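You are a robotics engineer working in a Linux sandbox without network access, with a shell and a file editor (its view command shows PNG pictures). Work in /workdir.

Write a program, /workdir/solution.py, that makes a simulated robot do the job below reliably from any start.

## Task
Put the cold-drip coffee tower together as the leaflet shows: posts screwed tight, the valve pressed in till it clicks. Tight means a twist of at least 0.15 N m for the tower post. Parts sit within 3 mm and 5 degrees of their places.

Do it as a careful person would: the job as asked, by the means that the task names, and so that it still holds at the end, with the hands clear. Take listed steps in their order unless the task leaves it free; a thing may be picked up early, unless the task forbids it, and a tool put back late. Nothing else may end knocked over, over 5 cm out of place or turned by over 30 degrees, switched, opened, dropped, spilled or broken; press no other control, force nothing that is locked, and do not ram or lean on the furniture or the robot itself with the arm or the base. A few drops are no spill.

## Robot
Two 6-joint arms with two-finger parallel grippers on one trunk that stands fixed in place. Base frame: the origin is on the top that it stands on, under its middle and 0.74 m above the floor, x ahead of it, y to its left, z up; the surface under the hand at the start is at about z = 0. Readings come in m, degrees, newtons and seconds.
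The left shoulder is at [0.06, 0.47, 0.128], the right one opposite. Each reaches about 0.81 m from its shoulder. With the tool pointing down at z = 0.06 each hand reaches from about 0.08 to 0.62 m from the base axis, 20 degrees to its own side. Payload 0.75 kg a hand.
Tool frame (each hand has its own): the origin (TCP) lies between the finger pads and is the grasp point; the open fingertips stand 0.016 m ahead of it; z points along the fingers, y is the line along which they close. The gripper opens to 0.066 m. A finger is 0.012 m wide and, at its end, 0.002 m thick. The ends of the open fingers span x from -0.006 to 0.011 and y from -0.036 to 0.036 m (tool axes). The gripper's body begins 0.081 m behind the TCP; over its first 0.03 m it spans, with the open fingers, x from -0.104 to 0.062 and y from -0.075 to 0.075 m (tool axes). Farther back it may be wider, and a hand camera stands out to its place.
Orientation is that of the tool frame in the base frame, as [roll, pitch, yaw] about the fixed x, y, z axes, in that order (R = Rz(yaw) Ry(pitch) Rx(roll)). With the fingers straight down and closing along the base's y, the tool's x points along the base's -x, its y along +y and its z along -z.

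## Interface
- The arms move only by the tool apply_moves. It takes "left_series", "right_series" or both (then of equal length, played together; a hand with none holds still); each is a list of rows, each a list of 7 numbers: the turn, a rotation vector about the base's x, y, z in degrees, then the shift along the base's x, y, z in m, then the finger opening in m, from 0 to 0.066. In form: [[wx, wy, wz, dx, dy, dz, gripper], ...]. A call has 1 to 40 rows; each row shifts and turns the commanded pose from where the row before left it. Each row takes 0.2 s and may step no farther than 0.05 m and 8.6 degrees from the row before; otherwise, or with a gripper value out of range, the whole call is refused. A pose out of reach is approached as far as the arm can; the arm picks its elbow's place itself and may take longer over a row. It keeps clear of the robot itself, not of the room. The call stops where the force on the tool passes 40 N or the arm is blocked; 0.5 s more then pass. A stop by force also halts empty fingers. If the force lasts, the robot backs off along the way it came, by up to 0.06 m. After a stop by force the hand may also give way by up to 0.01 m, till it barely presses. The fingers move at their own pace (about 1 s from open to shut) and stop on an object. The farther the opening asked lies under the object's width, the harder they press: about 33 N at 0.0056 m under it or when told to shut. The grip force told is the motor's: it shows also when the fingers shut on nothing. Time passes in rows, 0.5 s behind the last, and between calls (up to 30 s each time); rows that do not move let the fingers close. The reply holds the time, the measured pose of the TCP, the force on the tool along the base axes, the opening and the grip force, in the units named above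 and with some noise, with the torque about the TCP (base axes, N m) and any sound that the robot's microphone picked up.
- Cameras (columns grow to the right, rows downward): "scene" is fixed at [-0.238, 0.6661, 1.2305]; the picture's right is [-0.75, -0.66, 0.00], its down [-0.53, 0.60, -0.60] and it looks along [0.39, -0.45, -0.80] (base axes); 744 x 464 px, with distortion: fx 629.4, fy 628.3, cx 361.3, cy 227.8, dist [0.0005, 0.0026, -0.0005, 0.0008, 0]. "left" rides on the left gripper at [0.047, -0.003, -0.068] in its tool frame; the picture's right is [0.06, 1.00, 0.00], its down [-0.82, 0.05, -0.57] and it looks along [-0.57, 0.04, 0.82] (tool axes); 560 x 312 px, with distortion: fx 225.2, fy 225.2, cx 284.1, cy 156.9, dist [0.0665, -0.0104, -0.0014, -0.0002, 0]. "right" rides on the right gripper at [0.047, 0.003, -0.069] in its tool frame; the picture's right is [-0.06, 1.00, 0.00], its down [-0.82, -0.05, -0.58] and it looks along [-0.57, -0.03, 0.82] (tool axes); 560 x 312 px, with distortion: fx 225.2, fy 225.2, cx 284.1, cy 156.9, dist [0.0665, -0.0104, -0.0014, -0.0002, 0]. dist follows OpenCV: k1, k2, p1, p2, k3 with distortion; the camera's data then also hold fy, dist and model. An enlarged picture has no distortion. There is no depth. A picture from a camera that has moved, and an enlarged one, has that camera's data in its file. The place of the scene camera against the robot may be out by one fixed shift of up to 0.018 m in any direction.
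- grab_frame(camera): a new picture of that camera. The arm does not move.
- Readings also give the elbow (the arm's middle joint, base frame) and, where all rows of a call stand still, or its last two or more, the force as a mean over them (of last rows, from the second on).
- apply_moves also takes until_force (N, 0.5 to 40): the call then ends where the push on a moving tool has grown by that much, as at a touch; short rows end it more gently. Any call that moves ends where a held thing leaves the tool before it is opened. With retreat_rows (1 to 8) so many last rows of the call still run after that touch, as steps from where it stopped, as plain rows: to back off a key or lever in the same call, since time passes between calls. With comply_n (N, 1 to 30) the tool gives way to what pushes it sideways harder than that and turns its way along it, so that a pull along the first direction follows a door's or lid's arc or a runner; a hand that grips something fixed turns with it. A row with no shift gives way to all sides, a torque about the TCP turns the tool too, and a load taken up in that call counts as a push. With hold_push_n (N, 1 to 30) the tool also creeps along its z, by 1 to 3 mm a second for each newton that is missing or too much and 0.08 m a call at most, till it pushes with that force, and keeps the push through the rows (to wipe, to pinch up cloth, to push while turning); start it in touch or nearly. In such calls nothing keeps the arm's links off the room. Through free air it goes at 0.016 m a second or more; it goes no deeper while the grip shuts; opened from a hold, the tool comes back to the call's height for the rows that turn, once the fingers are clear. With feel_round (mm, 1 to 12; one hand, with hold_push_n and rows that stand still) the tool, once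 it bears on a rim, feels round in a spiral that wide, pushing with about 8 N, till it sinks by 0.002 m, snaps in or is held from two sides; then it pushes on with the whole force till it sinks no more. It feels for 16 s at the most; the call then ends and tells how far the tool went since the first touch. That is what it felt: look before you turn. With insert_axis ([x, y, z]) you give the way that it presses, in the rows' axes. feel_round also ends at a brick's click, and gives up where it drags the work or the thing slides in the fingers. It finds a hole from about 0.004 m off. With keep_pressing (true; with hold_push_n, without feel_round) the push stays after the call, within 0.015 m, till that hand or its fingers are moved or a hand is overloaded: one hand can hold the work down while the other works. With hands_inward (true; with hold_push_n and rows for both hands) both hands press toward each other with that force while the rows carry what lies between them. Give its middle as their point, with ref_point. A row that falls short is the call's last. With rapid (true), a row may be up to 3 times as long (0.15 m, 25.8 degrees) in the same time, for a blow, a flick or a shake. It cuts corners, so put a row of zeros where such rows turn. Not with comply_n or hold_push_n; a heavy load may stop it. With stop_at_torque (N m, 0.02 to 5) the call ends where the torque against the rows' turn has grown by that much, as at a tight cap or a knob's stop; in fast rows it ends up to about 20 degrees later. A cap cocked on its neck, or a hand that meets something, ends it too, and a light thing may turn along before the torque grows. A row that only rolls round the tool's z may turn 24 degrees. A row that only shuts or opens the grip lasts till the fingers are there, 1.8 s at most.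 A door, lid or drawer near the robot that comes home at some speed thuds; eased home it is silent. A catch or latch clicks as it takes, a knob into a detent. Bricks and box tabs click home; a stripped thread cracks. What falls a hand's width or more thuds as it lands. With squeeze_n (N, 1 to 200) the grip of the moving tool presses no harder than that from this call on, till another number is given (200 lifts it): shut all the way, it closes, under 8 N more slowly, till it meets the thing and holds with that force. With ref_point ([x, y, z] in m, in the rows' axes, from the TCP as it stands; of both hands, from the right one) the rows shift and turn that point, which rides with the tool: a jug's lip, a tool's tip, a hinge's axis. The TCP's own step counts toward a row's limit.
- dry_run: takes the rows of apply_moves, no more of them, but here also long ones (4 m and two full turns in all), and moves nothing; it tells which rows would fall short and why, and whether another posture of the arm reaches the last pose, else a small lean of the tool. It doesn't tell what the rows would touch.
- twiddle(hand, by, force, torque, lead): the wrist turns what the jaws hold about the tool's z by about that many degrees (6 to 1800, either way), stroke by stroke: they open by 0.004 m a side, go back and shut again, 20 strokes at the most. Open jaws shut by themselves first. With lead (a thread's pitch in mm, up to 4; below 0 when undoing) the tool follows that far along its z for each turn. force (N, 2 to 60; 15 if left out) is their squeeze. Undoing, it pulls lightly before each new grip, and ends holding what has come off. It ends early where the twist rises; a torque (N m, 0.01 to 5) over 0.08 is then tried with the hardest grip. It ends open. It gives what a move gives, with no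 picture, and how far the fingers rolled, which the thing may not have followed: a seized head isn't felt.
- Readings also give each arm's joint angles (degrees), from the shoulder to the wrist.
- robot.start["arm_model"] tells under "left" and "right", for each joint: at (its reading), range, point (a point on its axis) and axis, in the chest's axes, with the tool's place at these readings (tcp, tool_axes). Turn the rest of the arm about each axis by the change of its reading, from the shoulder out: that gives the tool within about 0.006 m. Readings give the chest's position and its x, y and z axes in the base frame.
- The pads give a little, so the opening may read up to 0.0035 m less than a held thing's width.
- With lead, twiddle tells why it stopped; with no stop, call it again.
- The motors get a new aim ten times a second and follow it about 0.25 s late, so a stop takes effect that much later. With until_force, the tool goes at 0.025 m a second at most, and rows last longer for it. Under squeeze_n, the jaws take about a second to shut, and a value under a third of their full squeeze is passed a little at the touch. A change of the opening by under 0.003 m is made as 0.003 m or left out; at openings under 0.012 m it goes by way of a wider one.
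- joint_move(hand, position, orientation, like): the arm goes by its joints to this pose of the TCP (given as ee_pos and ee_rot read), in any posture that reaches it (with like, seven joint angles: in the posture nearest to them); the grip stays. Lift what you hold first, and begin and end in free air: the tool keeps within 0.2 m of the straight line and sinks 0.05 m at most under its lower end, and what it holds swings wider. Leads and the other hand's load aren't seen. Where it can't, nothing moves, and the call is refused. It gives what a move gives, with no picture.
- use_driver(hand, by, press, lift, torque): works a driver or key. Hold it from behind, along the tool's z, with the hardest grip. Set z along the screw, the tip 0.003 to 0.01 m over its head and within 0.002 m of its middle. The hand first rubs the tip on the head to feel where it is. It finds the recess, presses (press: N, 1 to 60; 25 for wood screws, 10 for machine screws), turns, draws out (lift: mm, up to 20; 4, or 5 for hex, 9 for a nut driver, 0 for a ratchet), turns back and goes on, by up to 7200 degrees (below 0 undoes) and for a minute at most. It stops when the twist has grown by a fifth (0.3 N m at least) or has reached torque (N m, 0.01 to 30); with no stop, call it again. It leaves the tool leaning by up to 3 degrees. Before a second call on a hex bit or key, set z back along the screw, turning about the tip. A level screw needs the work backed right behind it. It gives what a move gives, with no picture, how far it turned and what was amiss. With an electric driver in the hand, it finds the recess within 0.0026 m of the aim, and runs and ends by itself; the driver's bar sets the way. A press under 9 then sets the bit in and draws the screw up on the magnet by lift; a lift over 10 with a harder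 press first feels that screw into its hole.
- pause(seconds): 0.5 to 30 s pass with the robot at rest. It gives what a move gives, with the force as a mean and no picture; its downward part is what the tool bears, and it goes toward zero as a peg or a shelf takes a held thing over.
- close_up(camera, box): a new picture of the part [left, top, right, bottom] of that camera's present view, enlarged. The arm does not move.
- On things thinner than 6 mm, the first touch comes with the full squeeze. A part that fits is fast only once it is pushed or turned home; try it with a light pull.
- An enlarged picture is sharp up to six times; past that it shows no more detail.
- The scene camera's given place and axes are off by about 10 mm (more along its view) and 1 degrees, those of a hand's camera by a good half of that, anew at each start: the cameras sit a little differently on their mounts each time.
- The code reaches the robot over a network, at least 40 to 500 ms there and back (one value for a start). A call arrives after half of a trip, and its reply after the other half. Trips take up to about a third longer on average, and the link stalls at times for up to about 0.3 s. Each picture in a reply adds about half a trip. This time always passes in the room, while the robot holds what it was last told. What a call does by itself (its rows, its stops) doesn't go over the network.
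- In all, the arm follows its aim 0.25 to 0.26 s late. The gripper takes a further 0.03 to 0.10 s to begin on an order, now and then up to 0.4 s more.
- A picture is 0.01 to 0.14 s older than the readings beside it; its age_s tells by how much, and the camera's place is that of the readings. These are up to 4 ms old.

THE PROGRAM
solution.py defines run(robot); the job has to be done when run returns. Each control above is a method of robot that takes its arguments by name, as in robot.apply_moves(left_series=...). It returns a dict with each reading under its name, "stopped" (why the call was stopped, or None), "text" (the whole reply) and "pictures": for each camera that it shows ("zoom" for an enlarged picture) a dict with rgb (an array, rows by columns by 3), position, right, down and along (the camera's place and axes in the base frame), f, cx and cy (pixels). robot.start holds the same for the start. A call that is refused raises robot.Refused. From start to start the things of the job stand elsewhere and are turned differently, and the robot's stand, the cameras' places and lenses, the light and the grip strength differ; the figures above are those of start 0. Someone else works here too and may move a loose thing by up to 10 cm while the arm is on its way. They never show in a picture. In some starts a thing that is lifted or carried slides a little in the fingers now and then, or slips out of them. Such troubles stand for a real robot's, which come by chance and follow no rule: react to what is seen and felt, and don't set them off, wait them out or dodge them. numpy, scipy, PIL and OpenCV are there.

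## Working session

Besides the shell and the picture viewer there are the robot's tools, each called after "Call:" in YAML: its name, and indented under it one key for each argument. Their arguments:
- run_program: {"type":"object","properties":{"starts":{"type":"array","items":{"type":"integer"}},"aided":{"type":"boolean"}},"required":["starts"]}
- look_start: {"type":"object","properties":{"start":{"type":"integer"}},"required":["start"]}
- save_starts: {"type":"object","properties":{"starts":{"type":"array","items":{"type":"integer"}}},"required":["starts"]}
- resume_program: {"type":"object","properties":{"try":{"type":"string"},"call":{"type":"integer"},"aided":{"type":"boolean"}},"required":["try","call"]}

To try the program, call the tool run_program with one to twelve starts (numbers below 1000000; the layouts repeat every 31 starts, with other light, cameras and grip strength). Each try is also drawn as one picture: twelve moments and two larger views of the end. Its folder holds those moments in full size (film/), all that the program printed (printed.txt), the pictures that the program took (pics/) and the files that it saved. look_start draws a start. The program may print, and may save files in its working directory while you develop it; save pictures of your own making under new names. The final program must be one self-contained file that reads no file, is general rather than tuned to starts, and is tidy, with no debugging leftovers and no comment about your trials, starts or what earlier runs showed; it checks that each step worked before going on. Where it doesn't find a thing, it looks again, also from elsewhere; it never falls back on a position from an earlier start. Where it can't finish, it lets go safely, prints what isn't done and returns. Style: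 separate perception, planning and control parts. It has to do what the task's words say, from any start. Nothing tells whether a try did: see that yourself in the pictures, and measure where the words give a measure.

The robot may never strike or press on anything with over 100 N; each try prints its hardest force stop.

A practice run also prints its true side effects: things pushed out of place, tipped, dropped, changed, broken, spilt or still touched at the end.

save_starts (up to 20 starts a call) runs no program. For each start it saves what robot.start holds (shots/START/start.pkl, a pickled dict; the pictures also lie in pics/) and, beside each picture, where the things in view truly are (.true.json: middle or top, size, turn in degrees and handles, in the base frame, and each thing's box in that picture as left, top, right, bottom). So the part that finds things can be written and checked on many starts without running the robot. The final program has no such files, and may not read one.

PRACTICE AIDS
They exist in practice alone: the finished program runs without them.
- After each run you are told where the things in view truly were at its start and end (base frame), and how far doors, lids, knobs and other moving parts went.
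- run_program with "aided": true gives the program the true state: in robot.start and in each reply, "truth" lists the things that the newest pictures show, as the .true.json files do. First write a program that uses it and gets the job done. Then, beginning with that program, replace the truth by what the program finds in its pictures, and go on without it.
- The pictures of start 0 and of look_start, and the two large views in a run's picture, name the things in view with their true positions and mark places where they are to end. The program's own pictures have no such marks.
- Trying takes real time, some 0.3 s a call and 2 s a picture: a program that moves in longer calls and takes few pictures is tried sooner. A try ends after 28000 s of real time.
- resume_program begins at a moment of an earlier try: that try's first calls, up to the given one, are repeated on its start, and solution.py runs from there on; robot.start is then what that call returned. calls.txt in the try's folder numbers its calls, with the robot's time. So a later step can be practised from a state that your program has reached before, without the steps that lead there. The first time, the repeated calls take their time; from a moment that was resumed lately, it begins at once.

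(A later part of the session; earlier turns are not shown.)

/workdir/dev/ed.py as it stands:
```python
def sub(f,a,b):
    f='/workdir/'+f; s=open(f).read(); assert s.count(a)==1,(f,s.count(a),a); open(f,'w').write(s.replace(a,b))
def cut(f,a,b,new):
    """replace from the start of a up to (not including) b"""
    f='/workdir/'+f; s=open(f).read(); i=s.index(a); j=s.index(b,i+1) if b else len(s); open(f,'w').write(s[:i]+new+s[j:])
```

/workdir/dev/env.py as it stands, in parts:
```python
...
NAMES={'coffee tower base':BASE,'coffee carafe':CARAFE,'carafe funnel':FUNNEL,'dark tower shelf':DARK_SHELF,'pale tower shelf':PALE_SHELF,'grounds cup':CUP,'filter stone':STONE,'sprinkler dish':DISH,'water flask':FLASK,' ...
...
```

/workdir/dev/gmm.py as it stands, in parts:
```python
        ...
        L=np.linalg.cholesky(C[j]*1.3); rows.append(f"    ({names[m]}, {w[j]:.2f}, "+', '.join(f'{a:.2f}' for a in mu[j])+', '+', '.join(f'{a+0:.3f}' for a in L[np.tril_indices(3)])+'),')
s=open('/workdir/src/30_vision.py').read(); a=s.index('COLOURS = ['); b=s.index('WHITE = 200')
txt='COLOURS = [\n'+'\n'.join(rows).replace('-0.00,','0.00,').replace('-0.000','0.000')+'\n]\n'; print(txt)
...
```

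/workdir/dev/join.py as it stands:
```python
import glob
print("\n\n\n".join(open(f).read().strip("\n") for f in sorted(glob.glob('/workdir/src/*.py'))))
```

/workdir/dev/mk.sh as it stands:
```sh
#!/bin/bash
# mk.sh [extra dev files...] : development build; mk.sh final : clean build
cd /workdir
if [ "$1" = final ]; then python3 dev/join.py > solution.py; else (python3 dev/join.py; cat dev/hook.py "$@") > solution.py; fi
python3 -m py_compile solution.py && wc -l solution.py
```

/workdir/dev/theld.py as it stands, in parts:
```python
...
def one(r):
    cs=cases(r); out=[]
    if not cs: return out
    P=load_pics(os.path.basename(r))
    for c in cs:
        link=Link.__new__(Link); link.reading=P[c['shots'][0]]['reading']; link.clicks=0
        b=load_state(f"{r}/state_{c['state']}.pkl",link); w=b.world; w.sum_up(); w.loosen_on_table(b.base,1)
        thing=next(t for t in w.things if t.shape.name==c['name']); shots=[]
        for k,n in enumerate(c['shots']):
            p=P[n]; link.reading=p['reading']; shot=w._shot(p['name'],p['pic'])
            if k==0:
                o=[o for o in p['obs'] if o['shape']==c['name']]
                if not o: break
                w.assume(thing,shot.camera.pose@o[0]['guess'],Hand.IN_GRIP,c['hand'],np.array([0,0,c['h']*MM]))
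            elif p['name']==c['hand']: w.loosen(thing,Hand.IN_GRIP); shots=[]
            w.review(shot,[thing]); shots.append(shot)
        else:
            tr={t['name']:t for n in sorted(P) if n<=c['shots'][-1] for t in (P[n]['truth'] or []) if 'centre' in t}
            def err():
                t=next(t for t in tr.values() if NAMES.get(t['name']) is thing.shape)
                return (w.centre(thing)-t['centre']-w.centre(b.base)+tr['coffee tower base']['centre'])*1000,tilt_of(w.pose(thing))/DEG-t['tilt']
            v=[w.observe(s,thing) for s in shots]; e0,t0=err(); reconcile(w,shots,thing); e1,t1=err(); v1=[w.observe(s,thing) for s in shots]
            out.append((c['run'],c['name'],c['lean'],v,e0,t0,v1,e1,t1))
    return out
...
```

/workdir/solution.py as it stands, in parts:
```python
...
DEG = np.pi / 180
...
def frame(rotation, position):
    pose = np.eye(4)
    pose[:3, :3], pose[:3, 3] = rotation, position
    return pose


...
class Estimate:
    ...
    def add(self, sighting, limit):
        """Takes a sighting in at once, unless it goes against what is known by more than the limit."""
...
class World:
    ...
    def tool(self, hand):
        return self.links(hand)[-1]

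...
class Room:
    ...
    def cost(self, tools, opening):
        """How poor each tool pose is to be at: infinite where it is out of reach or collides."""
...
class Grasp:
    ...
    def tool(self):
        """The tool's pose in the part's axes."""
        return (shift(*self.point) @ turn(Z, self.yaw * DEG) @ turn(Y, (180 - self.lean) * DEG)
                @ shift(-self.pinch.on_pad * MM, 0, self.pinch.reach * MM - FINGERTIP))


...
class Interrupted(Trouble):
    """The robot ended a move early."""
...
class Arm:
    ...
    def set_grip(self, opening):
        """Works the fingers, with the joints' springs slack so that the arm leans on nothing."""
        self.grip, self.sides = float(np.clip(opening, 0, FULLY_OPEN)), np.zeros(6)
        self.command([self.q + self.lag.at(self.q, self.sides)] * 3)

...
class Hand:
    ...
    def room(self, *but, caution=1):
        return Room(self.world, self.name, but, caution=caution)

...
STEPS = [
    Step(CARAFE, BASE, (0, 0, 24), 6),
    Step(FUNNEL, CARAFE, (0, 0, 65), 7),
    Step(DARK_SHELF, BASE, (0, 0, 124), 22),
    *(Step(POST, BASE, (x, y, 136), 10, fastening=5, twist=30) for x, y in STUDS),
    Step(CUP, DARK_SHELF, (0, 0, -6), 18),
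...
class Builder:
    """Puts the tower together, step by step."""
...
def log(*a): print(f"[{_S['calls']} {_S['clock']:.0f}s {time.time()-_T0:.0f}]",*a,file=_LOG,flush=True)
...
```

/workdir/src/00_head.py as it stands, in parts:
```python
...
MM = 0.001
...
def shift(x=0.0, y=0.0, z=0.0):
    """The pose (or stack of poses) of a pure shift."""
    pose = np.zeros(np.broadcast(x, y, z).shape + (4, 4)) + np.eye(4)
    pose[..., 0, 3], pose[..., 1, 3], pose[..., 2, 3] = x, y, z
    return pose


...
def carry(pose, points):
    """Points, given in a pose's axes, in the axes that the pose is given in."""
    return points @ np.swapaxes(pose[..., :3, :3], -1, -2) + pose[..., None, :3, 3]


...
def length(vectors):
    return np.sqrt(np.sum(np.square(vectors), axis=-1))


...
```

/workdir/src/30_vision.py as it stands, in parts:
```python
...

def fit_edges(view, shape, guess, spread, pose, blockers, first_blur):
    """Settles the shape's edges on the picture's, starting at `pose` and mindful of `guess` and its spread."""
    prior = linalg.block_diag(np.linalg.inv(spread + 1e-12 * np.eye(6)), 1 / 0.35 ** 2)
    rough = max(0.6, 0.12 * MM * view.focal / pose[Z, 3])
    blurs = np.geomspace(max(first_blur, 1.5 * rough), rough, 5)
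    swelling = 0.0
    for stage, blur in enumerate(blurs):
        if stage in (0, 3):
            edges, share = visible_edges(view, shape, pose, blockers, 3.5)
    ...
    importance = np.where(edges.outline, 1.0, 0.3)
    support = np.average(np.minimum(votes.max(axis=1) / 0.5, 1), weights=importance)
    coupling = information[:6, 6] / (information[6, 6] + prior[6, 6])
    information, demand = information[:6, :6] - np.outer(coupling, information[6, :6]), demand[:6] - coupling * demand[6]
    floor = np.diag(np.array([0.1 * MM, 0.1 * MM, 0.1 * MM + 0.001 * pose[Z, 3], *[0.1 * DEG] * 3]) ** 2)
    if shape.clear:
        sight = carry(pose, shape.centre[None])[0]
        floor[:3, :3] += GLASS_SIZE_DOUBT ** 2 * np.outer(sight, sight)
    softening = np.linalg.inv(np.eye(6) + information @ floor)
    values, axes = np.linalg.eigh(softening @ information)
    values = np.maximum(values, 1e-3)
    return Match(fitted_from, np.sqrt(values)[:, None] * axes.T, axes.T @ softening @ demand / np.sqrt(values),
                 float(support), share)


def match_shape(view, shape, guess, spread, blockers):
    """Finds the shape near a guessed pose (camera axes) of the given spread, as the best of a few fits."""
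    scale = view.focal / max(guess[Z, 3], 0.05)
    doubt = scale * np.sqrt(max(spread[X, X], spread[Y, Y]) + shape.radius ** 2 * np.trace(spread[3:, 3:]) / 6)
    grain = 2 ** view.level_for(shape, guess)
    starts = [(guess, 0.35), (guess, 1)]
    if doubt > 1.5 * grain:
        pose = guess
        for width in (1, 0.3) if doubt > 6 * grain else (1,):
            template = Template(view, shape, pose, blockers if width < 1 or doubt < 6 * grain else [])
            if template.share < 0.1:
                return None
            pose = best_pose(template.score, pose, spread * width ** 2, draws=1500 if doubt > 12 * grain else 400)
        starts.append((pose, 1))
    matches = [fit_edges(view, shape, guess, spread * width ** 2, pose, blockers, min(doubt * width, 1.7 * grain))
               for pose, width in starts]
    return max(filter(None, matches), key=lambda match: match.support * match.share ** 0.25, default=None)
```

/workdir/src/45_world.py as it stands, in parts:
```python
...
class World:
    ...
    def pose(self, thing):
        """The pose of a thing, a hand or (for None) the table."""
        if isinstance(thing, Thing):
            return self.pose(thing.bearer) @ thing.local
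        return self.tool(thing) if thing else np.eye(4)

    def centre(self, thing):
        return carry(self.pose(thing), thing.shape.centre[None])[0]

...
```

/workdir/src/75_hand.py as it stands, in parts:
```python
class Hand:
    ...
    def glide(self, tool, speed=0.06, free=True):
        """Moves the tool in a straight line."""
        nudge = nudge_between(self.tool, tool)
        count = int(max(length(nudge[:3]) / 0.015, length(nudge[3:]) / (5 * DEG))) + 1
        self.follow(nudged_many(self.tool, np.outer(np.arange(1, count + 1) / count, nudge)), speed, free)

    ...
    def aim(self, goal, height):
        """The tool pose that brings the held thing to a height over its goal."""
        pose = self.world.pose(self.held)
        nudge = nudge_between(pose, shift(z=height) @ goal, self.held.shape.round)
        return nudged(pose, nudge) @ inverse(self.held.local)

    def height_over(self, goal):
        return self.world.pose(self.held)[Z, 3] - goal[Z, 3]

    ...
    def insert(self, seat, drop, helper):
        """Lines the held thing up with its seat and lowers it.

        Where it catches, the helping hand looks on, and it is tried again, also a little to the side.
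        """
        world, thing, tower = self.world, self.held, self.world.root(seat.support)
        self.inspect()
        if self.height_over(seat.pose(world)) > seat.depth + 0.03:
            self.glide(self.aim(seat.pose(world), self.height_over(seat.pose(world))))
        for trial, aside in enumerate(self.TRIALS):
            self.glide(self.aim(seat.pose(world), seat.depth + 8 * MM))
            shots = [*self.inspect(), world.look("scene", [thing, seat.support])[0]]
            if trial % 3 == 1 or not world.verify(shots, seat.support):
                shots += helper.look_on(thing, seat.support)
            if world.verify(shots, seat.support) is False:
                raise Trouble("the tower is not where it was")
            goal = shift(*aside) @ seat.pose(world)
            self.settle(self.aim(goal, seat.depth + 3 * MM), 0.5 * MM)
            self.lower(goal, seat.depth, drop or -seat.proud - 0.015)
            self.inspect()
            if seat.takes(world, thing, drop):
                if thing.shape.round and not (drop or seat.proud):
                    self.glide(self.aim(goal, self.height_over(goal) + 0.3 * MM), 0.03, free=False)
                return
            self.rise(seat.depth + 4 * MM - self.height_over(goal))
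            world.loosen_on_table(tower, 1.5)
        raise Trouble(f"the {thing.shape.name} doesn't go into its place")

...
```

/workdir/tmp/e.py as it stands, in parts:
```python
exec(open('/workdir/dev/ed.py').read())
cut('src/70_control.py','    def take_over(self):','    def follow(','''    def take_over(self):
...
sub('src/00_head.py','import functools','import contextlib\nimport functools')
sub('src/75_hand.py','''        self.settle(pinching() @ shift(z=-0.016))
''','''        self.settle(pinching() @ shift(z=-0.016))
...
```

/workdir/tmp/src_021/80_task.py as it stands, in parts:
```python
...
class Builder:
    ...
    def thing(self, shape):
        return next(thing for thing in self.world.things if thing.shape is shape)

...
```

```bash
cd /workdir && python3 - <<'E'
exec(open('dev/ed.py').read())
sub('dev/theld.py',"thing=next(t for t in w.things if t.shape.name==c['name']); shots=[]","thing=next(t for t in w.things if t.shape.name==c['name'] and not t.seated); shots=[]; trs=None")
sub('dev/theld.py',"t=next(t for t in tr.values() if NAMES.get(t['name']) is thing.shape)","t=min((t for t in P[c['shots'][-1]]['truth']+list(tr.values()) if NAMES.get(t['name']) is thing.shape),key=lambda t:length(w.centre(thing)-t['centre']))")
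sub('dev/theld.py',"w.centre(b.base)+tr['coffee tower base']['centre']","w.centre(b.base)+tr['coffee tower base']['centre']")
E
cat > tmp/p1.py <<'E'
src=open('/workdir/src/30_vision.py').read()
a=src.index('def fit_edges'); b=src.index('def match_shape')
code=src[a:b].replace("    softening =","    if not shape.clear and shape.round:\n        sight = carry(pose, shape.centre[None])[0]\n        floor[:3,:3] += float(os.environ['K']) ** 2 * np.outer(sight, sight)\n    softening =")
exec(code,globals())
E
for p in 0 0.007 0.015; do echo "== $p"; K=$p python3 dev/theld.py lid,funnel,sprink,valve,post,filter tmp/p1.py | grep -E "N|mean" | cut -c1-120; done
```

```text
== 0
026_start14 filter stone 0 YN [ 0.5 -0.7  1.7] -0.4 -> YY [ 0.6 -0.5  1.8] -0.4
026_start15 filter stone 0 YN [ 0.2 -0.7  1.1] -1.8 -> YY [ 0.2 -0.8  1.7] -1.1
026_start18 filter stone 10 YN [-0.3 -0.6  0.5] -1.9 -> YY [-0.1 -0.3  1.3] 0.1
filter stone 17 mean [0.77 0.76] max [1.33 1.33]
funnel 17 mean [0.74 0.74] max [1.19 1.19]
lid 17 mean [0.81 0.81] max [2.05 2.05]
post 51 mean [0.84 0.84] max [1.91 1.91]
sprinkler dish 17 mean [0.65 0.65] max [1.04 1.04]
valve 17 mean [0.59 0.59] max [1.49 1.49]
== 0.007
026_start14 filter stone 0 YN [ 0.4 -0.6  1.7] -0.4 -> YY [ 0.6 -0.4  1.9] -0.4
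026_start18 filter stone 10 YN [-0.3 -0.6  0.4] -1.9 -> YY [-0.1 -0.3  1.3] 0.1
filter stone 17 mean [0.77 0.75] max [1.49 1.49]
funnel 17 mean [0.83 0.83] max [1.4 1.4]
lid 17 mean [0.8 0.8] max [2.12 2.12]
post 51 mean [0.83 0.83] max [1.98 1.98]
sprinkler dish 17 mean [0.66 0.66] max [1.01 1.01]
valve 17 mean [0.6 0.6] max [1.57 1.57]
== 0.015
026_start14 filter stone 0 YN [ 0.5 -0.5  1.5] -0.4 -> YY [ 0.6 -0.5  2. ] -0.4
026_start18 filter stone 10 YN [-0.3 -0.6  0.4] -1.9 -> YY [-0.2 -0.4  1.2] -0.2
filter stone 17 mean [0.79 0.77] max [1.49 1.49]
funnel 17 mean [0.92 0.92] max [1.73 1.73]
lid 17 mean [0.83 0.83] max [2.14 2.14]
post 51 mean [0.82 0.82] max [2.03 2.03]
sprinkler dish 17 mean [0.67 0.67] max [1.2 1.2]
valve 17 mean [0.61 0.61] max [1.59 1.59]
```

```bash
cd /workdir && python3 - <<'E'
exec(open('dev/ed.py').read())
sub('src/75_hand.py',"""                if thing.shape.round and not (drop or seat.proud):
                    self.glide(self.aim(goal, self.height_over(goal) + 0.3 * MM), 0.03, free=False)
                return
""","""                if thing.shape.round and not (drop or seat.proud):
                    toward_axis = (world.pose(tower) - seat.pose(world))[:2, 3] / 2
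                    self.glide(self.aim(shift(*toward_axis) @ goal, self.height_over(goal) + 0.3 * MM), 0.03, False)
                return
""")
E
grep -h -c "" /dev/null; for r in runs/02[0-7]_start*; do grep -H "PRINT.*\(left the tool\|slipped\)" $r/log.txt | sed -e 's/runs.//' -e 's/.log.txt//' | cut -c1-110; done; echo; for r in runs/02[3-7]_start*; do grep -H "MOVED" $r/log.txt | sed -e 's/runs.//' -e 's/.log.txt//' | cut -c1-130; done | head -50
```

```text
0
023_start4:[651 1026s 972] PRINT valve: stopped in row 6 (left hand): the held thing left the tool; the comman
024_start6:[62 158s 143] PRINT carafe: stopped in row 6 (left hand): the held thing left the tool; the command
024_start8:[655 1255s 1094] PRINT lid: stopped in row 24 (right hand): the held thing left the tool; the comma
025_start15:[48 120s 167] PRINT carafe: stopped in row 5 (right hand): the held thing left the tool; the comma
025_start15:[142 270s 301] PRINT dark shelf: stopped in row 7 (left hand): the held thing left the tool; the c
026_start3:[79 193s 286] PRINT carafe: stopped in row 6 (right hand): the held thing left the tool; the comman
026_start3:[191 368s 467] PRINT dark shelf: stopped in row 1 (left hand): the held thing left the tool; the co
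026_start3:[472 837s 943] PRINT post: stopped in row 4 (right hand): the held thing left the tool; the command
026_start3:[1273 2092s 2260] PRINT lid: stopped in row 6 (right hand): the held thing left the tool; the comma
027_start31:[541 821s 814] PRINT sprinkler dish: stopped in row 6 (right hand): the held thing left the tool; 
027_start32:[518 828s 825] PRINT cup: stopped in row 5 (right hand): the held thing left the tool; the command
027_start35:[114 223s 290] PRINT dark shelf: stopped in row 6 (left hand): the held thing left the tool; the c
027_start37:[48 139s 201] PRINT carafe: stopped in row 6 (left hand): the held thing left the tool; the comman
027_start40:[619 1042s 997] PRINT valve: stopped in row 6 (right hand): the held thing left the tool; the comm

023_start1:[38 126s 131] MOVED coffee carafe [458. 222.  36.] -> [461. 133.  36.] tilt 0 yaw -108.0
023_start1:[197 383s 355] MOVED tower post [237. -41. 193.] -> [237. -41. 190.] tilt 0 yaw 41.0
023_start1:[222 428s 398] MOVED tower post [237. -41. 190.] -> [236. -43. 187.] tilt 0 yaw -102.0
023_start1:[340 622s 578] MOVED coffee carafe [308. -30.  60.] -> [308. -33.  60.] tilt 0 yaw 134.0
023_start1:[351 645s 597] MOVED coffee tower base [306. -16.  73.] -> [307. -19.  73.] tilt 0 yaw 10.0
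023_start1:[351 645s 597] MOVED carafe funnel [307. -31.  99.] -> [309. -34.  99.] tilt 0 yaw -134.0
023_start1:[351 645s 597] MOVED tower post [378. -19. 191.] -> [380. -19. 188.] tilt 0 yaw -18.0
023_start1:[351 645s 597] MOVED tower post [236. -43. 187.] -> [238. -45. 186.] tilt 0 yaw -72.0
023_start1:[359 660s 610] MOVED dark tower shelf [305.  -5. 130.] -> [306.  -9. 130.] tilt 0 yaw 11.0
023_start1:[386 723s 673] MOVED coffee carafe [308. -33.  60.] -> [311. -34.  60.] tilt 0 yaw 136.0
023_start1:[399 745s 695] MOVED tower post [380. -19. 188.] -> [382. -20. 186.] tilt 0 yaw 36.0
023_start1:[399 745s 695] MOVED tower post [238. -45. 186.] -> [240. -48. 186.] tilt 0 yaw -71.0
023_start1:[496 906s 828] MOVED tower post [299.  27. 191.] -> [299.  27. 188.] tilt 0 yaw -125.0
023_start2:[187 325s 306] MOVED tower post [158. 126. 191.] -> [158. 127. 188.] tilt 0 yaw -121.0
023_start2:[293 482s 455] MOVED tower post [296.  90. 191.] -> [296.  89. 188.] tilt 0 yaw -158.0
023_start2:[429 675s 634] MOVED tower post [243. 169. 191.] -> [243. 169. 188.] tilt 0 yaw -144.0
023_start2:[712 1076s 1020] MOVED water flask [227. 107. 281.] -> [228. 109. 279.] tilt 0 yaw -37.0
023_start3:[106 221s 212] MOVED carafe funnel [140. 107.  10.] -> [141. 110.  16.] tilt 1 yaw -71.0
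023_start3:[258 461s 431] MOVED tower post [461. -95. 191.] -> [460. -95. 188.] tilt 0 yaw 102.0
023_start3:[279 498s 463] MOVED coffee carafe [446. -25.  62.] -> [448. -24.  60.] tilt 0 yaw 7.0
023_start3:[279 498s 463] MOVED tower post [460. -95. 188.] -> [463. -95. 188.] tilt 0 yaw -147.0
023_start3:[304 550s 513] MOVED carafe funnel [448. -25.  99.] -> [451. -25.  99.] tilt 0 yaw 161.0
023_start3:[304 550s 513] MOVED dark tower shelf [421. -29. 130.] -> [424. -31. 130.] tilt 0 yaw 104.0
023_start3:[305 551s 515] MOVED coffee tower base [433. -27.  73.] -> [436. -28.  73.] tilt 0 yaw 104.0
023_start3:[305 551s 515] MOVED tower post [463. -95. 188.] -> [466. -95. 186.] tilt 0 yaw 135.0
023_start3:[396 684s 626] MOVED coffee carafe [448. -24.  60.] -> [451. -24.  60.] tilt 0 yaw 9.0
023_start3:[451 787s 721] MOVED tower post [432.  45. 191.] -> [432.  45. 188.] tilt 0 yaw -91.0
023_start3:[467 819s 752] MOVED coffee tower base [436. -28.  73.] -> [439. -25.  73.] tilt 0 yaw 107.0
023_start3:[467 819s 752] MOVED coffee carafe [451. -24.  60.] -> [453. -20.  60.] tilt 0 yaw 12.0
023_start3:[467 819s 752] MOVED carafe funnel [451. -25.  99.] -> [454. -21.  99.] tilt 0 yaw 164.0
023_start3:[467 819s 752] MOVED dark tower shelf [424. -31. 130.] -> [428. -28. 130.] tilt 0 yaw 107.0
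023_start3:[467 819s 752] MOVED tower post [466. -95. 186.] -> [472. -90. 186.] tilt 0 yaw 110.0
023_start3:[467 819s 752] MOVED tower post [432.  45. 188.] -> [431.  48. 188.] tilt 0 yaw 20.0
023_start3:[618 1074s 984] MOVED tower post [393. -38. 191.] -> [392. -38. 188.] tilt 0 yaw -43.0
023_start4:[198 351s 351] MOVED tower post [302. 155. 191.] -> [302. 155. 188.] tilt 0 yaw 75.0
023_start4:[303 517s 505] MOVED tower post [316.  11. 191.] -> [315.  11. 188.] tilt 0 yaw 12.0
023_start4:[462 752s 719] MOVED tower post [370.  89. 191.] -> [370.  88. 188.] tilt 0 yaw 33.0
024_start10:[177 314s 291] MOVED tower post [195.  98. 191.] -> [195.  98. 188.] tilt 0 yaw 140.0
024_start10:[264 440s 398] MOVED tower post [214. -45. 193.] -> [214. -45. 190.] tilt 0 yaw 2.0
024_start10:[282 471s 429] MOVED tower post [214. -45. 190.] -> [214. -45. 187.] tilt 0 yaw -47.0
024_start10:[365 596s 531] MOVED coffee carafe [204.  25.  61.] -> [206.  27.  60.] tilt 0 yaw 58.0
024_start10:[374 610s 543] MOVED carafe funnel [205.  27. 101.] -> [207.  26.  99.] tilt 0 yaw 9.0
024_start10:[374 610s 543] MOVED tower post [266.  34. 191.] -> [268.  37. 189.] tilt 0 yaw -40.0
024_start10:[374 610s 543] MOVED tower post [214. -45. 187.] -> [217. -44. 186.] tilt 0 yaw -111.0
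024_start10:[383 627s 561] MOVED coffee tower base [218.  29.  73.] -> [221.  30.  73.] tilt 0 yaw -81.0
024_start10:[390 639s 572] MOVED dark tower shelf [230.  29. 130.] -> [232.  32. 130.] tilt 0 yaw -81.0
024_start10:[390 639s 572] MOVED tower post [268.  37. 189.] -> [269.  39. 187.] tilt 0 yaw 21.0
024_start10:[391 641s 576] MOVED tower post [195.  98. 188.] -> [196. 100. 186.] tilt 0 yaw -145.0
024_start10:[391 641s 576] MOVED tower post [217. -44. 186.] -> [220. -42. 186.] tilt 0 yaw -110.0
024_start10:[636 994s 911] MOVED pale tower shelf [288. 486.  14.] -> [323. 549.   6.] tilt 0 yaw 55.0
```

```bash
cd /workdir && cat > dev/x6.py <<'E'
_k=int(os.getcwd().split('start')[-1])
_ALL={s.shape.name for s in STEPS}
_FORCE={41:(_ALL,0),43:({'post','valve','lid','filter stone'},35),44:({'cup','flask','funnel'},40),45:({'post','sprinkler dish','carafe','pale shelf'},40),47:({'post','cup','valve'},55)}.get(_k,(set(),0))
_dropped=set(); _fetch=Builder.fetch
def _f2(self,step):
    hand=_fetch(self,step); n=step.shape.name
    if n in _FORCE[0] and n not in _dropped:
        _dropped.add(n)
        if _FORCE[1]:
            ax=hand.tool[:3,Y]; c=hand.tool[:3,3]
            for sg in (1,-1):
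                T=shift(*c)@frame(Rotation.from_rotvec(ax*sg*_FORCE[1]*DEG).as_matrix(),np.zeros(3))@shift(*-c)@hand.tool
                if np.isfinite(hand.room(hand.held).cost(T[None],hand.arm.opening)[0]):
                    hand.glide(T); break
        hand.arm.set_grip(hand.arm.opening+.012); hand.arm.set_grip(0); log('PRINT FORCED DROP',n)
        raise Interrupted('forced drop')
    return hand
Builder.fetch=_f2
E
dev/mk.sh dev/x6.py && python3 -c "import ast;ast.parse(open('solution.py').read())"
```

```text
3032 solution.py
```

Call:
run_program:
  starts: [41,42,43,44,45,46,47,48,49,50]
  aided: true

```text
start 41: the program ran to its end; ended at 1815 s after 1013 calls; force stops 0; side effects: none; picture: runs/028_start41/film.png
truly, at the start (base frame, m): coffee tower base middle [0.218, 0.029, 0.073], turned -82.0 degrees; coffee carafe middle [0.438, 0.162, 0.036], turned 8.0 degrees; carafe funnel middle [0.326, 0.208, 0.01], turned -45.0 degrees; dark tower shelf middle [0.175, 0.266, 0.006], turned 127.0 degrees; pale tower shelf middle [0.288, 0.486, 0.014], turned 54.0 degrees; grounds cup middle [0.365, -0.064, 0.037], turned 57.0 degrees; filter stone middle [0.459, -0.406, 0.022], turned -130.0 degrees; sprinkler dish middle [0.145, -0.2, 0.01], turned 26.0 degrees; water flask middle [0.55, 0.054, 0.04], turned -86.0 degrees; flask lid middle [0.291, -0.313, 0.014], turned 176.0 degrees; tower post middle [0.365, -0.192, 0.05], turned -61.0 degrees; tower post middle [0.336, -0.137, 0.05], turned -61.0 degrees; tower post middle [0.272, -0.23, 0.05], turned -76.0 degrees; drip valve middle [0.66, -0.241, 0.02], turned -122.0 degrees; leaflet middle [0.654, 0.34, 0.133], turned -90.0 degrees
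truly, at the end (base frame, m): coffee tower base middle [0.22, 0.026, 0.073], turned -84.0 degrees; coffee carafe middle [0.207, 0.025, 0.06], turned -123.0 degrees; carafe funnel middle [0.208, 0.026, 0.099], turned -165.0 degrees; dark tower shelf middle [0.232, 0.027, 0.13], turned -84.0 degrees; pale tower shelf middle [0.231, 0.027, 0.228], turned -84.0 degrees; grounds cup middle [0.206, 0.025, 0.155], turned -29.0 degrees; filter stone middle [0.207, 0.025, 0.161], turned 45.0 degrees; sprinkler dish middle [0.206, 0.024, 0.195], turned -126.0 degrees; water flask middle [0.55, 0.054, 0.04], turned -86.0 degrees; flask lid middle [0.291, -0.313, 0.014], turned 176.0 degrees; tower post middle [0.198, 0.097, 0.186], turned -147.0 degrees; tower post middle [0.268, 0.032, 0.186], turned -45.0 degrees; drip valve middle [0.716, -0.174, 0.02], turned 38.0 degrees
[50] carafe: stopped in row 6 (left hand): the held thing left the tool; the commanded pose is now the measured one
[80] carafe: forced drop
[150] funnel: forced drop
[218] dark shelf: forced drop
[286] post: forced drop
[427] post: the post is not where it was
[691] cup: forced drop
[759] filter stone: forced drop
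[826] sprinkler dish: forced drop
[897] pale shelf: forced drop
[955] valve: the valve is not where it was
[969] valve: no hand can bring the valve to its place
[977] valve: no hand can bring the valve to its place
[983] valve: no hand can bring the valve to its place
[989] valve: no hand can bring the valve to its place
[995] valve: no hand can bring the valve to its place
[1001] valve: no hand can bring the valve to its place
[1007] valve: no hand can bring the valve to its place
[1013] valve: no hand can bring the valve to its place
[1013] Stopped: the valve could not be put in its place.
[1013] Not done: valve, flask, lid.
[1013] real 1700s, in calls 1493s, calls 1013, cwd /workdir/runs/028_start41

start 42: the program ran to its end; ended at 1258 s after 835 calls; force stops 0; side effects: none; picture: runs/028_start42/film.png
truly, at the start (base frame, m): coffee tower base middle [0.154, 0.021, 0.073], turned -82.0 degrees; coffee carafe middle [0.313, 0.228, 0.036], turned 163.0 degrees; carafe funnel middle [0.307, 0.081, 0.01], turned -157.0 degrees; dark tower shelf middle [0.033, 0.228, 0.006], turned -19.0 degrees; pale tower shelf middle [0.338, 0.449, 0.017], turned -119.0 degrees; grounds cup middle [0.123, -0.186, 0.037], turned -121.0 degrees; filter stone middle [0.415, 0.046, 0.022], turned -108.0 degrees; sprinkler dish middle [0.281, -0.25, 0.01], turned -76.0 degrees; water flask middle [0.343, -0.119, 0.042], turned -144.0 degrees; flask lid middle [0.439, -0.344, 0.014], turned 152.0 degrees; tower post middle [0.226, -0.142, 0.05], turned -119.0 degrees; tower post middle [0.277, -0.178, 0.05], turned -92.0 degrees; tower post middle [0.215, -0.204, 0.05], turned -86.0 degrees; drip valve middle [0.487, -0.199, 0.02], turned -82.0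 degrees
truly, at the end (base frame, m): coffee tower base middle [0.157, 0.025, 0.073], turned -81.0 degrees; coffee carafe middle [0.143, 0.022, 0.06], turned 155.0 degrees; carafe funnel middle [0.143, 0.022, 0.099], turned 112.0 degrees; dark tower shelf middle [0.168, 0.028, 0.13], turned -81.0 degrees; pale tower shelf middle [0.169, 0.028, 0.228], turned -81.0 degrees; grounds cup middle [0.144, 0.024, 0.155], turned 9.0 degrees; filter stone middle [0.144, 0.024, 0.161], turned -55.0 degrees; sprinkler dish middle [0.144, 0.024, 0.195], turned 7.0 degrees; water flask middle [0.144, 0.024, 0.279], turned 102.0 degrees; flask lid middle [0.144, 0.022, 0.326], turned 72.0 degrees; tower post middle [0.132, 0.094, 0.186], turned 152.0 degrees; tower post middle [0.205, 0.033, 0.186], turned 37.0 degrees; drip valve middle [0.144, 0.024, 0.23], turned 72.0 degrees
[79] funnel: the funnel is not where it was
[835] The tower is built.
[835] real 1377s, in calls 1209s, calls 835, cwd /workdir/runs/028_start42

start 43: the program ran to its end; ended at 2123 s after 1170 calls; force stops 0; side effects: none; picture: runs/028_start43/film.png
truly, at the start (base frame, m): coffee tower base middle [0.418, 0.031, 0.073], turned 162.0 degrees; coffee carafe middle [0.23, 0.07, 0.036], turned -2.0 degrees; carafe funnel middle [0.228, -0.06, 0.01], turned -86.0 degrees; dark tower shelf middle [0.21, 0.323, 0.015], turned 150.0 degrees; pale tower shelf middle [0.475, 0.336, 0.017], turned 79.0 degrees; grounds cup middle [0.33, -0.486, 0.037], turned -17.0 degrees; filter stone middle [0.144, -0.355, 0.022], turned -152.0 degrees; sprinkler dish middle [0.361, -0.351, 0.01], turned 99.0 degrees; water flask middle [0.329, -0.131, 0.04], turned 53.0 degrees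; flask lid middle [0.574, -0.408, 0.014], turned 69.0 degrees; tower post middle [0.187, -0.185, 0.05], turned -75.0 degrees; tower post middle [0.284, -0.231, 0.05], turned -121.0 degrees; tower post middle [0.162, -0.242, 0.05], turned -102.0 degrees; drip valve middle [0.516, -0.233, 0.02], turned 34.0 degrees
truly, at the end (base frame, m): coffee tower base middle [0.418, 0.03, 0.073], turned 159.0 degrees; coffee carafe middle [0.422, 0.043, 0.06], turned 140.0 degrees; carafe funnel middle [0.421, 0.042, 0.099], turned -76.0 degrees; dark tower shelf middle [0.414, 0.019, 0.13], turned 159.0 degrees; pale tower shelf middle [0.414, 0.019, 0.228], turned 159.0 degrees; grounds cup middle [0.424, 0.041, 0.155], turned -144.0 degrees; filter stone middle [0.423, 0.041, 0.161], turned 173.0 degrees; sprinkler dish middle [0.424, 0.042, 0.195], turned -163.0 degrees; water flask middle [0.329, -0.131, 0.04], turned 53.0 degrees; flask lid middle [0.574, -0.408, 0.014], turned 69.0 degrees; tower post middle [0.401, -0.015, 0.186], turned -176.0 degrees; tower post middle [0.49, 0.017, 0.186], turned 121.0 degrees; tower post middle [0.355, 0.068, 0.186], turned 25.0 degrees; drip valve middle [0.588, -0.238, 0.02], turned 144.0 degrees
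[140] post: forced drop
[474] post: there is no room to take the post this way
[480] post: no hand can bring the post to its place
[484] post: no hand can bring the post to its place
[488] post: no hand can bring the post to its place
[492] post: no hand can bring the post to its place
[496] post: no hand can bring the post to its place
[500] post: no hand can bring the post to its place
[667] cup: the cup is not where it was
[694] cup: the cup is not where it was
[765] filter stone: forced drop
[792] filter stone: a pose was out of reach
[808] filter stone: a pose was out of reach
[825] filter stone: a pose was out of reach
[841] filter stone: a pose was out of reach
[859] filter stone: a pose was out of reach
[903] filter stone: the filter stone is not where it was
[1069] pale shelf: the fingers met something on the way to the pale shelf
[1126] valve: forced drop
[1140] valve: no hand can bring the valve to its place
[1146] valve: no hand can bring the valve to its place
[1150] valve: no hand can bring the valve to its place
[1154] valve: no hand can bring the valve to its place
[1158] valve: no hand can bring the valve to its place
[1162] valve: no hand can bring the valve to its place
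[1166] valve: no hand can bring the valve to its place
[1170] valve: no hand can bring the valve to its place
[1170] Stopped: the valve could not be put in its place.
[1170] Not done: valve, flask, lid.
[1170] real 2111s, in calls 1816s, calls 1170, cwd /workdir/runs/028_start43

start 44: the program ran to its end; ended at 2024 s after 1043 calls; force stops 0; side effects: none; picture: runs/028_start44/film.png
truly, at the start (base frame, m): coffee tower base middle [0.443, 0.052, 0.073], turned -178.0 degrees; coffee carafe middle [0.464, 0.194, 0.036], turned -59.0 degrees; carafe funnel middle [0.35, -0.111, 0.01], turned -62.0 degrees; dark tower shelf middle [0.228, 0.292, 0.018], turned -81.0 degrees; pale tower shelf middle [0.433, 0.415, 0.014], turned 165.0 degrees; grounds cup middle [0.646, -0.302, 0.037], turned -170.0 degrees; filter stone middle [0.284, 0.009, 0.022], turned -155.0 degrees; sprinkler dish middle [0.59, -0.093, 0.01], turned 175.0 degrees; water flask middle [0.232, -0.397, 0.04], turned -36.0 degrees; flask lid middle [0.34, -0.439, 0.014], turned -50.0 degrees; tower post middle [0.151, -0.088, 0.05], turned -53.0 degrees; tower post middle [0.367, -0.236, 0.05], turned -85.0 degrees; tower post middle [0.271, -0.19, 0.05], turned -119.0 degrees; drip valve middle [0.648, -0.202, 0.02], turned 24.0 degrees; leaflet middle [0.654, 0.29, 0.133], turned -90.0 degrees
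truly, at the end (base frame, m): coffee tower base middle [0.455, 0.043, 0.073], turned 169.0 degrees; coffee carafe middle [0.458, 0.055, 0.06], turned -70.0 degrees; carafe funnel middle [0.458, 0.055, 0.099], turned -103.0 degrees; dark tower shelf middle [0.453, 0.031, 0.13], turned 169.0 degrees; pale tower shelf middle [0.433, 0.415, 0.014], turned 165.0 degrees; grounds cup middle [0.458, 0.055, 0.155], turned 93.0 degrees; filter stone middle [0.253, 0.0, 0.022], turned -153.0 degrees; sprinkler dish middle [0.59, -0.093, 0.01], turned 175.0 degrees; water flask middle [0.232, -0.397, 0.04], turned -36.0 degrees; flask lid middle [0.34, -0.439, 0.014], turned -50.0 degrees; tower post middle [0.529, 0.042, 0.186], turned 20.0 degrees; tower post middle [0.446, -0.005, 0.186], turned 40.0 degrees; tower post middle [0.387, 0.069, 0.186], turned -137.0 degrees; drip valve middle [0.648, -0.202, 0.02], turned 24.0 degrees
[83] funnel: forced drop
[711] post: the post doesn't get tight
[842] cup: forced drop
[906] filter stone: the filter stone can't be set down as it is held
[914] filter stone: the filter stone can't be set down as it is held
[959] filter stone: the filter stone can't be set down as it is held
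[967] filter stone: the filter stone can't be set down as it is held
[1009] filter stone: the filter stone can't be set down as it is held
[1017] filter stone: the filter stone can't be set down as it is held
[1041] Stopped: the filter stone could not be put in its place.
[1043] Not done: filter stone, sprinkler dish, pale shelf, valve, flask, lid.
[1043] real 2049s, in calls 1892s, calls 1043, cwd /workdir/runs/028_start44

start 45: the program ran to its end; ended at 817 s after 479 calls; force stops 0; side effects: none; picture: runs/028_start45/film.png
truly, at the start (base frame, m): coffee tower base middle [0.237, -0.08, 0.073], turned -88.0 degrees; coffee carafe middle [0.366, 0.122, 0.036], turned -28.0 degrees; carafe funnel middle [0.383, -0.121, 0.01], turned 171.0 degrees; dark tower shelf middle [0.163, 0.237, 0.013], turned 82.0 degrees; pale tower shelf middle [0.363, 0.321, 0.018], turned -85.0 degrees; grounds cup middle [0.306, -0.309, 0.037], turned 179.0 degrees; filter stone middle [0.219, -0.338, 0.022], turned 166.0 degrees; sprinkler dish middle [0.515, -0.432, 0.01], turned 110.0 degrees; water flask middle [0.498, -0.212, 0.04], turned -59.0 degrees; flask lid middle [0.287, -0.429, 0.014], turned -59.0 degrees; tower post middle [0.108, -0.15, 0.05], turned -105.0 degrees; tower post middle [0.195, -0.244, 0.05], turned -106.0 degrees; tower post middle [0.206, -0.406, 0.05], turned -55.0 degrees; drip valve middle [0.606, -0.209, 0.02], turned 130.0 degrees; leaflet middle [0.591, 0.178, 0.133], turned -86.0 degrees
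truly, at the end (base frame, m): coffee tower base middle [0.237, -0.08, 0.073], turned -88.0 degrees; coffee carafe middle [0.224, -0.081, 0.06], turned 114.0 degrees; carafe funnel middle [0.224, -0.081, 0.099], turned 106.0 degrees; dark tower shelf middle [0.248, -0.08, 0.13], turned -89.0 degrees; pale tower shelf middle [0.363, 0.321, 0.018], turned -85.0 degrees; grounds cup middle [0.306, -0.309, 0.037], turned 179.0 degrees; filter stone middle [0.218, -0.336, 0.022], turned 165.0 degrees; sprinkler dish middle [0.515, -0.432, 0.01], turned 110.0 degrees; water flask middle [0.498, -0.212, 0.04], turned -59.0 degrees; flask lid middle [0.285, -0.43, 0.014], turned -67.0 degrees; tower post middle [0.221, -0.008, 0.186], turned 22.0 degrees; tower post middle [0.225, -0.152, 0.186], turned 158.0 degrees; tower post middle [0.247, -0.36, 0.011], turned 113.0 degrees; drip valve middle [0.606, -0.209, 0.02], turned 130.0 degrees
[51] carafe: forced drop
[104] funnel: the funnel is not where it was
[203] post: forced drop
[445] post: no hand can bring the post to its place
[451] post: no hand can bring the post to its place
[455] post: no hand can bring the post to its place
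[459] post: no hand can bring the post to its place
[463] post: no hand can bring the post to its place
[467] post: no hand can bring the post to its place
[471] post: no hand can bring the post to its place
[475] post: no hand can bring the post to its place
[479] post: no hand can bring the post to its place
[479] Stopped: the post could not be put in its place.
[479] Not done: post, cup, filter stone, sprinkler dish, pale shelf, valve, flask, lid.
[479] real 911s, in calls 728s, calls 479, cwd /workdir/runs/028_start45

start 46: the program ran to its end; ended at 1486 s after 796 calls; force stops 0; side effects: none; picture: runs/028_start46/film.png
truly, at the start (base frame, m): coffee tower base middle [0.303, -0.048, 0.073], turned 79.0 degrees; coffee carafe middle [0.104, 0.114, 0.036], turned -178.0 degrees; carafe funnel middle [0.253, 0.17, 0.01], turned -180.0 degrees; dark tower shelf middle [0.256, 0.377, 0.019], turned -125.0 degrees; pale tower shelf middle [0.42, 0.34, 0.018], turned -90.0 degrees; grounds cup middle [0.301, -0.464, 0.037], turned 93.0 degrees; filter stone middle [0.431, -0.428, 0.022], turned 128.0 degrees; sprinkler dish middle [0.134, -0.11, 0.01], turned 155.0 degrees; water flask middle [0.32, -0.317, 0.04], turned 69.0 degrees; flask lid middle [0.509, -0.107, 0.014], turned 47.0 degrees; tower post middle [0.356, -0.222, 0.05], turned -51.0 degrees; tower post middle [0.213, -0.186, 0.05], turned -56.0 degrees; tower post middle [0.199, -0.258, 0.05], turned -64.0 degrees; drip valve middle [0.46, 0.001, 0.02], turned 116.0 degrees; leaflet middle [0.633, 0.302, 0.133], turned -84.0 degrees
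truly, at the end (base frame, m): coffee tower base middle [0.301, -0.048, 0.073], turned 79.0 degrees; coffee carafe middle [0.314, -0.051, 0.06], turned -68.0 degrees; carafe funnel middle [0.313, -0.051, 0.099], turned -79.0 degrees; dark tower shelf middle [0.29, -0.046, 0.13], turned 79.0 degrees; pale tower shelf middle [0.289, -0.045, 0.228], turned 79.0 degrees; grounds cup middle [0.314, -0.05, 0.155], turned 137.0 degrees; filter stone middle [0.314, -0.051, 0.161], turned 31.0 degrees; sprinkler dish middle [0.314, -0.051, 0.195], turned 139.0 degrees; water flask middle [0.313, -0.05, 0.279], turned 2.0 degrees; flask lid middle [0.313, -0.052, 0.326], turned 26.0 degrees; tower post middle [0.301, -0.121, 0.186], turned 2.0 degrees; tower post middle [0.253, -0.039, 0.186], turned 18.0 degrees; tower post middle [0.328, 0.02, 0.186], turned 84.0 degrees; drip valve middle [0.314, -0.05, 0.23], turned 146.0 degrees; leaflet middle [0.633, 0.302, 0.133], turned -84.0 degrees
[796] The tower is built.
[796] real 1517s, in calls 1374s, calls 796, cwd /workdir/runs/028_start46

start 47: the program ran to its end; ended at 814 s after 437 calls; force stops 0; side effects: none; picture: runs/028_start47/film.png
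truly, at the start (base frame, m): coffee tower base middle [0.311, -0.05, 0.073], turned -87.0 degrees; coffee carafe middle [0.158, 0.12, 0.036], turned -49.0 degrees; carafe funnel middle [0.13, -0.02, 0.01], turned -128.0 degrees; dark tower shelf middle [0.177, 0.31, 0.015], turned -170.0 degrees; pale tower shelf middle [0.37, 0.29, 0.018], turned -90.0 degrees; grounds cup middle [0.312, -0.256, 0.037], turned -10.0 degrees; filter stone middle [0.45, -0.532, 0.022], turned -10.0 degrees; sprinkler dish middle [0.073, -0.277, 0.01], turned -106.0 degrees; water flask middle [0.456, -0.167, 0.042], turned -64.0 degrees; flask lid middle [0.301, -0.388, 0.014], turned 117.0 degrees; tower post middle [0.108, -0.121, 0.05], turned -66.0 degrees; tower post middle [0.155, -0.237, 0.05], turned -120.0 degrees; tower post middle [0.198, -0.296, 0.05], turned -86.0 degrees; drip valve middle [0.535, -0.325, 0.02], turned 19.0 degrees; leaflet middle [0.55, 0.199, 0.133], turned -87.0 degrees
truly, at the end (base frame, m): coffee tower base middle [0.313, -0.049, 0.073], turned -86.0 degrees; coffee carafe middle [0.299, -0.051, 0.06], turned -91.0 degrees; carafe funnel middle [0.299, -0.051, 0.099], turned -75.0 degrees; dark tower shelf middle [0.324, -0.049, 0.13], turned -86.0 degrees; pale tower shelf middle [0.37, 0.29, 0.018], turned -90.0 degrees; grounds cup middle [0.312, -0.256, 0.037], turned -10.0 degrees; filter stone middle [0.45, -0.532, 0.022], turned -10.0 degrees; sprinkler dish middle [0.073, -0.277, 0.01], turned -106.0 degrees; water flask middle [0.456, -0.167, 0.042], turned -64.0 degrees; flask lid middle [0.301, -0.388, 0.014], turned 117.0 degrees; tower post middle [0.101, -0.074, 0.011], turned 179.0 degrees; tower post middle [0.294, 0.021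, 0.186], turned 147.0 degrees; tower post middle [0.305, -0.122, 0.186], turned 179.0 degrees; drip valve middle [0.535, -0.325, 0.02], turned 19.0 degrees; leaflet middle [0.55, 0.199, 0.133], turned -87.0 degrees
[164] post: forced drop
[403] post: no hand can bring the post to its place
[409] post: no hand can bring the post to its place
[413] post: no hand can bring the post to its place
[417] post: no hand can bring the post to its place
[421] post: no hand can bring the post to its place
[425] post: no hand can bring the post to its place
[429] post: no hand can bring the post to its place
[433] post: no hand can bring the post to its place
[437] post: no hand can bring the post to its place
[437] Stopped: the post could not be put in its place.
[437] Not done: post, cup, filter stone, sprinkler dish, pale shelf, valve, flask, lid.
[437] real 887s, in calls 707s, calls 437, cwd /workdir/runs/028_start47

start 48: the program ran to its end; ended at 1529 s after 984 calls; force stops 0; side effects: none; picture: runs/028_start48/film.png
truly, at the start (base frame, m): coffee tower base middle [0.412, 0.058, 0.073], turned 179.0 degrees; coffee carafe middle [0.178, 0.024, 0.036], turned 39.0 degrees; carafe funnel middle [0.201, 0.163, 0.01], turned 31.0 degrees; dark tower shelf middle [0.236, 0.334, 0.014], turned -57.0 degrees; pale tower shelf middle [0.455, 0.404, 0.013], turned 70.0 degrees; grounds cup middle [0.262, -0.447, 0.037], turned -29.0 degrees; filter stone middle [0.177, -0.181, 0.022], turned 156.0 degrees; sprinkler dish middle [0.481, -0.427, 0.01], turned -37.0 degrees; water flask middle [0.374, -0.181, 0.04], turned 24.0 degrees; flask lid middle [0.648, -0.254, 0.014], turned 155.0 degrees; tower post middle [0.244, -0.084, 0.05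], turned -73.0 degrees; tower post middle [0.266, -0.139, 0.05], turned -91.0 degrees; tower post middle [0.182, -0.321, 0.05], turned -83.0 degrees; drip valve middle [0.362, -0.469, 0.02], turned 3.0 degrees; leaflet middle [0.654, 0.306, 0.133], turned -89.0 degrees
truly, at the end (base frame, m): coffee tower base middle [0.417, 0.066, 0.073], turned 176.0 degrees; coffee carafe middle [0.417, 0.08, 0.06], turned -173.0 degrees; carafe funnel middle [0.418, 0.08, 0.099], turned -171.0 degrees; dark tower shelf middle [0.415, 0.056, 0.13], turned 176.0 degrees; pale tower shelf middle [0.416, 0.055, 0.228], turned 176.0 degrees; grounds cup middle [0.417, 0.08, 0.155], turned -43.0 degrees; filter stone middle [0.418, 0.08, 0.161], turned -176.0 degrees; sprinkler dish middle [0.417, 0.079, 0.195], turned -61.0 degrees; water flask middle [0.417, 0.08, 0.279], turned 81.0 degrees; flask lid middle [0.416, 0.079, 0.326], turned 148.0 degrees; tower post middle [0.489, 0.075, 0.186], turned -29.0 degrees; tower post middle [0.346, 0.085, 0.186], turned -59.0 degrees; tower post middle [0.413, 0.018, 0.186], turned -5.0 degrees; drip valve middle [0.417, 0.08, 0.23], turned 104.0 degrees
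[321] post: the left arm can't go straight on
[984] The tower is built.
[984] real 1632s, in calls 1483s, calls 984, cwd /workdir/runs/028_start48

start 49: the program ran to its end; ended at 1098 s after 773 calls; force stops 0; side effects: none; picture: runs/028_start49/film.png
truly, at the start (base frame, m): coffee tower base middle [0.324, -0.035, 0.073], turned 98.0 degrees; coffee carafe middle [0.373, 0.165, 0.036], turned 50.0 degrees; carafe funnel middle [0.131, 0.159, 0.01], turned 159.0 degrees; dark tower shelf middle [0.281, 0.432, 0.009], turned 93.0 degrees; pale tower shelf middle [0.42, 0.341, 0.018], turned -93.0 degrees; grounds cup middle [0.311, -0.325, 0.037], turned 168.0 degrees; filter stone middle [0.167, -0.204, 0.022], turned -129.0 degrees; sprinkler dish middle [0.374, -0.471, 0.01], turned -1.0 degrees; water flask middle [0.522, -0.012, 0.04], turned -157.0 degrees; flask lid middle [0.458, -0.49, 0.014], turned 157.0 degrees; tower post middle [0.339, -0.238, 0.05], turned -56.0 degrees; tower post middle [0.383, -0.317, 0.05], turned -51.0 degrees; tower post middle [0.262, -0.239, 0.05], turned -85.0 degrees; drip valve middle [0.543, -0.374, 0.02], turned 103.0 degrees
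truly, at the end (base frame, m): coffee tower base middle [0.323, -0.035, 0.073], turned 98.0 degrees; coffee carafe middle [0.336, -0.034, 0.06], turned -87.0 degrees; carafe funnel middle [0.336, -0.033, 0.099], turned 51.0 degrees; dark tower shelf middle [0.311, -0.036, 0.13], turned 98.0 degrees; pale tower shelf middle [0.311, -0.037, 0.228], turned 98.0 degrees; grounds cup middle [0.336, -0.034, 0.155], turned 68.0 degrees; filter stone middle [0.336, -0.033, 0.161], turned 176.0 degrees; sprinkler dish middle [0.335, -0.033, 0.195], turned -103.0 degrees; water flask middle [0.336, -0.033, 0.279], turned -148.0 degrees; flask lid middle [0.335, -0.034, 0.326], turned -23.0 degrees; tower post middle [0.275, -0.042, 0.186], turned 36.0 degrees; tower post middle [0.326, 0.038, 0.186], turned 90.0 degrees; tower post middle [0.346, -0.104, 0.186], turned 9.0 degrees; drip valve middle [0.336, -0.033, 0.23], turned 53.0 degrees; leaflet middle [0.654, 0.29, 0.133], turned -90.0 degrees
[375] post: stopped in row 1 (right hand): the held thing left the tool; the commanded pose is now the measured one
[773] The tower is built.
[773] real 1211s, in calls 1062s, calls 773, cwd /workdir/runs/028_start49

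start 50: the program ran to its end; ended at 1489 s after 902 calls; force stops 0; side effects: none; picture: runs/028_start50/film.png
truly, at the start (base frame, m): coffee tower base middle [0.379, -0.069, 0.073], turned -45.0 degrees; coffee carafe middle [0.4, 0.117, 0.036], turned 63.0 degrees; carafe funnel middle [0.167, 0.039, 0.01], turned 62.0 degrees; dark tower shelf middle [0.209, 0.325, 0.017], turned 20.0 degrees; pale tower shelf middle [0.473, 0.333, 0.017], turned 83.0 degrees; grounds cup middle [0.542, -0.124, 0.037], turned -84.0 degrees; filter stone middle [0.224, -0.323, 0.022], turned -79.0 degrees; sprinkler dish middle [0.264, -0.46, 0.01], turned -180.0 degrees; water flask middle [0.189, -0.15, 0.04], turned 53.0 degrees; flask lid middle [0.644, -0.309, 0.014], turned -158.0 degrees; tower post middle [0.331, -0.223, 0.05], turned -76.0 degrees; tower post middle [0.293, -0.363, 0.05], turned -66.0 degrees; tower post middle [0.37, -0.418, 0.05], turned -127.0 degrees; drip valve middle [0.399, -0.518, 0.02], turned 61.0 degrees; leaflet middle [0.654, 0.24, 0.133], turned -90.0 degrees
truly, at the end (base frame, m): coffee tower base middle [0.377, -0.07, 0.073], turned -45.0 degrees; coffee carafe middle [0.366, -0.08, 0.06], turned 67.0 degrees; dark tower shelf middle [0.386, -0.062, 0.13], turned -45.0 degrees; pale tower shelf middle [0.385, -0.062, 0.228], turned -45.0 degrees; grounds cup middle [0.367, -0.08, 0.155], turned -166.0 degrees; water flask middle [0.368, -0.08, 0.279], turned 50.0 degrees; flask lid middle [0.368, -0.08, 0.326], turned -51.0 degrees; tower post middle [0.418, -0.131, 0.186], turned 94.0 degrees; tower post middle [0.411, -0.036, 0.186], turned -153.0 degrees; tower post middle [0.317, -0.029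, 0.186], turned -98.0 degrees; drip valve middle [0.367, -0.08, 0.23], turned -86.0 degrees
[902] The tower is built.
[902] real 1620s, in calls 1493s, calls 902, cwd /workdir/runs/028_start50
```

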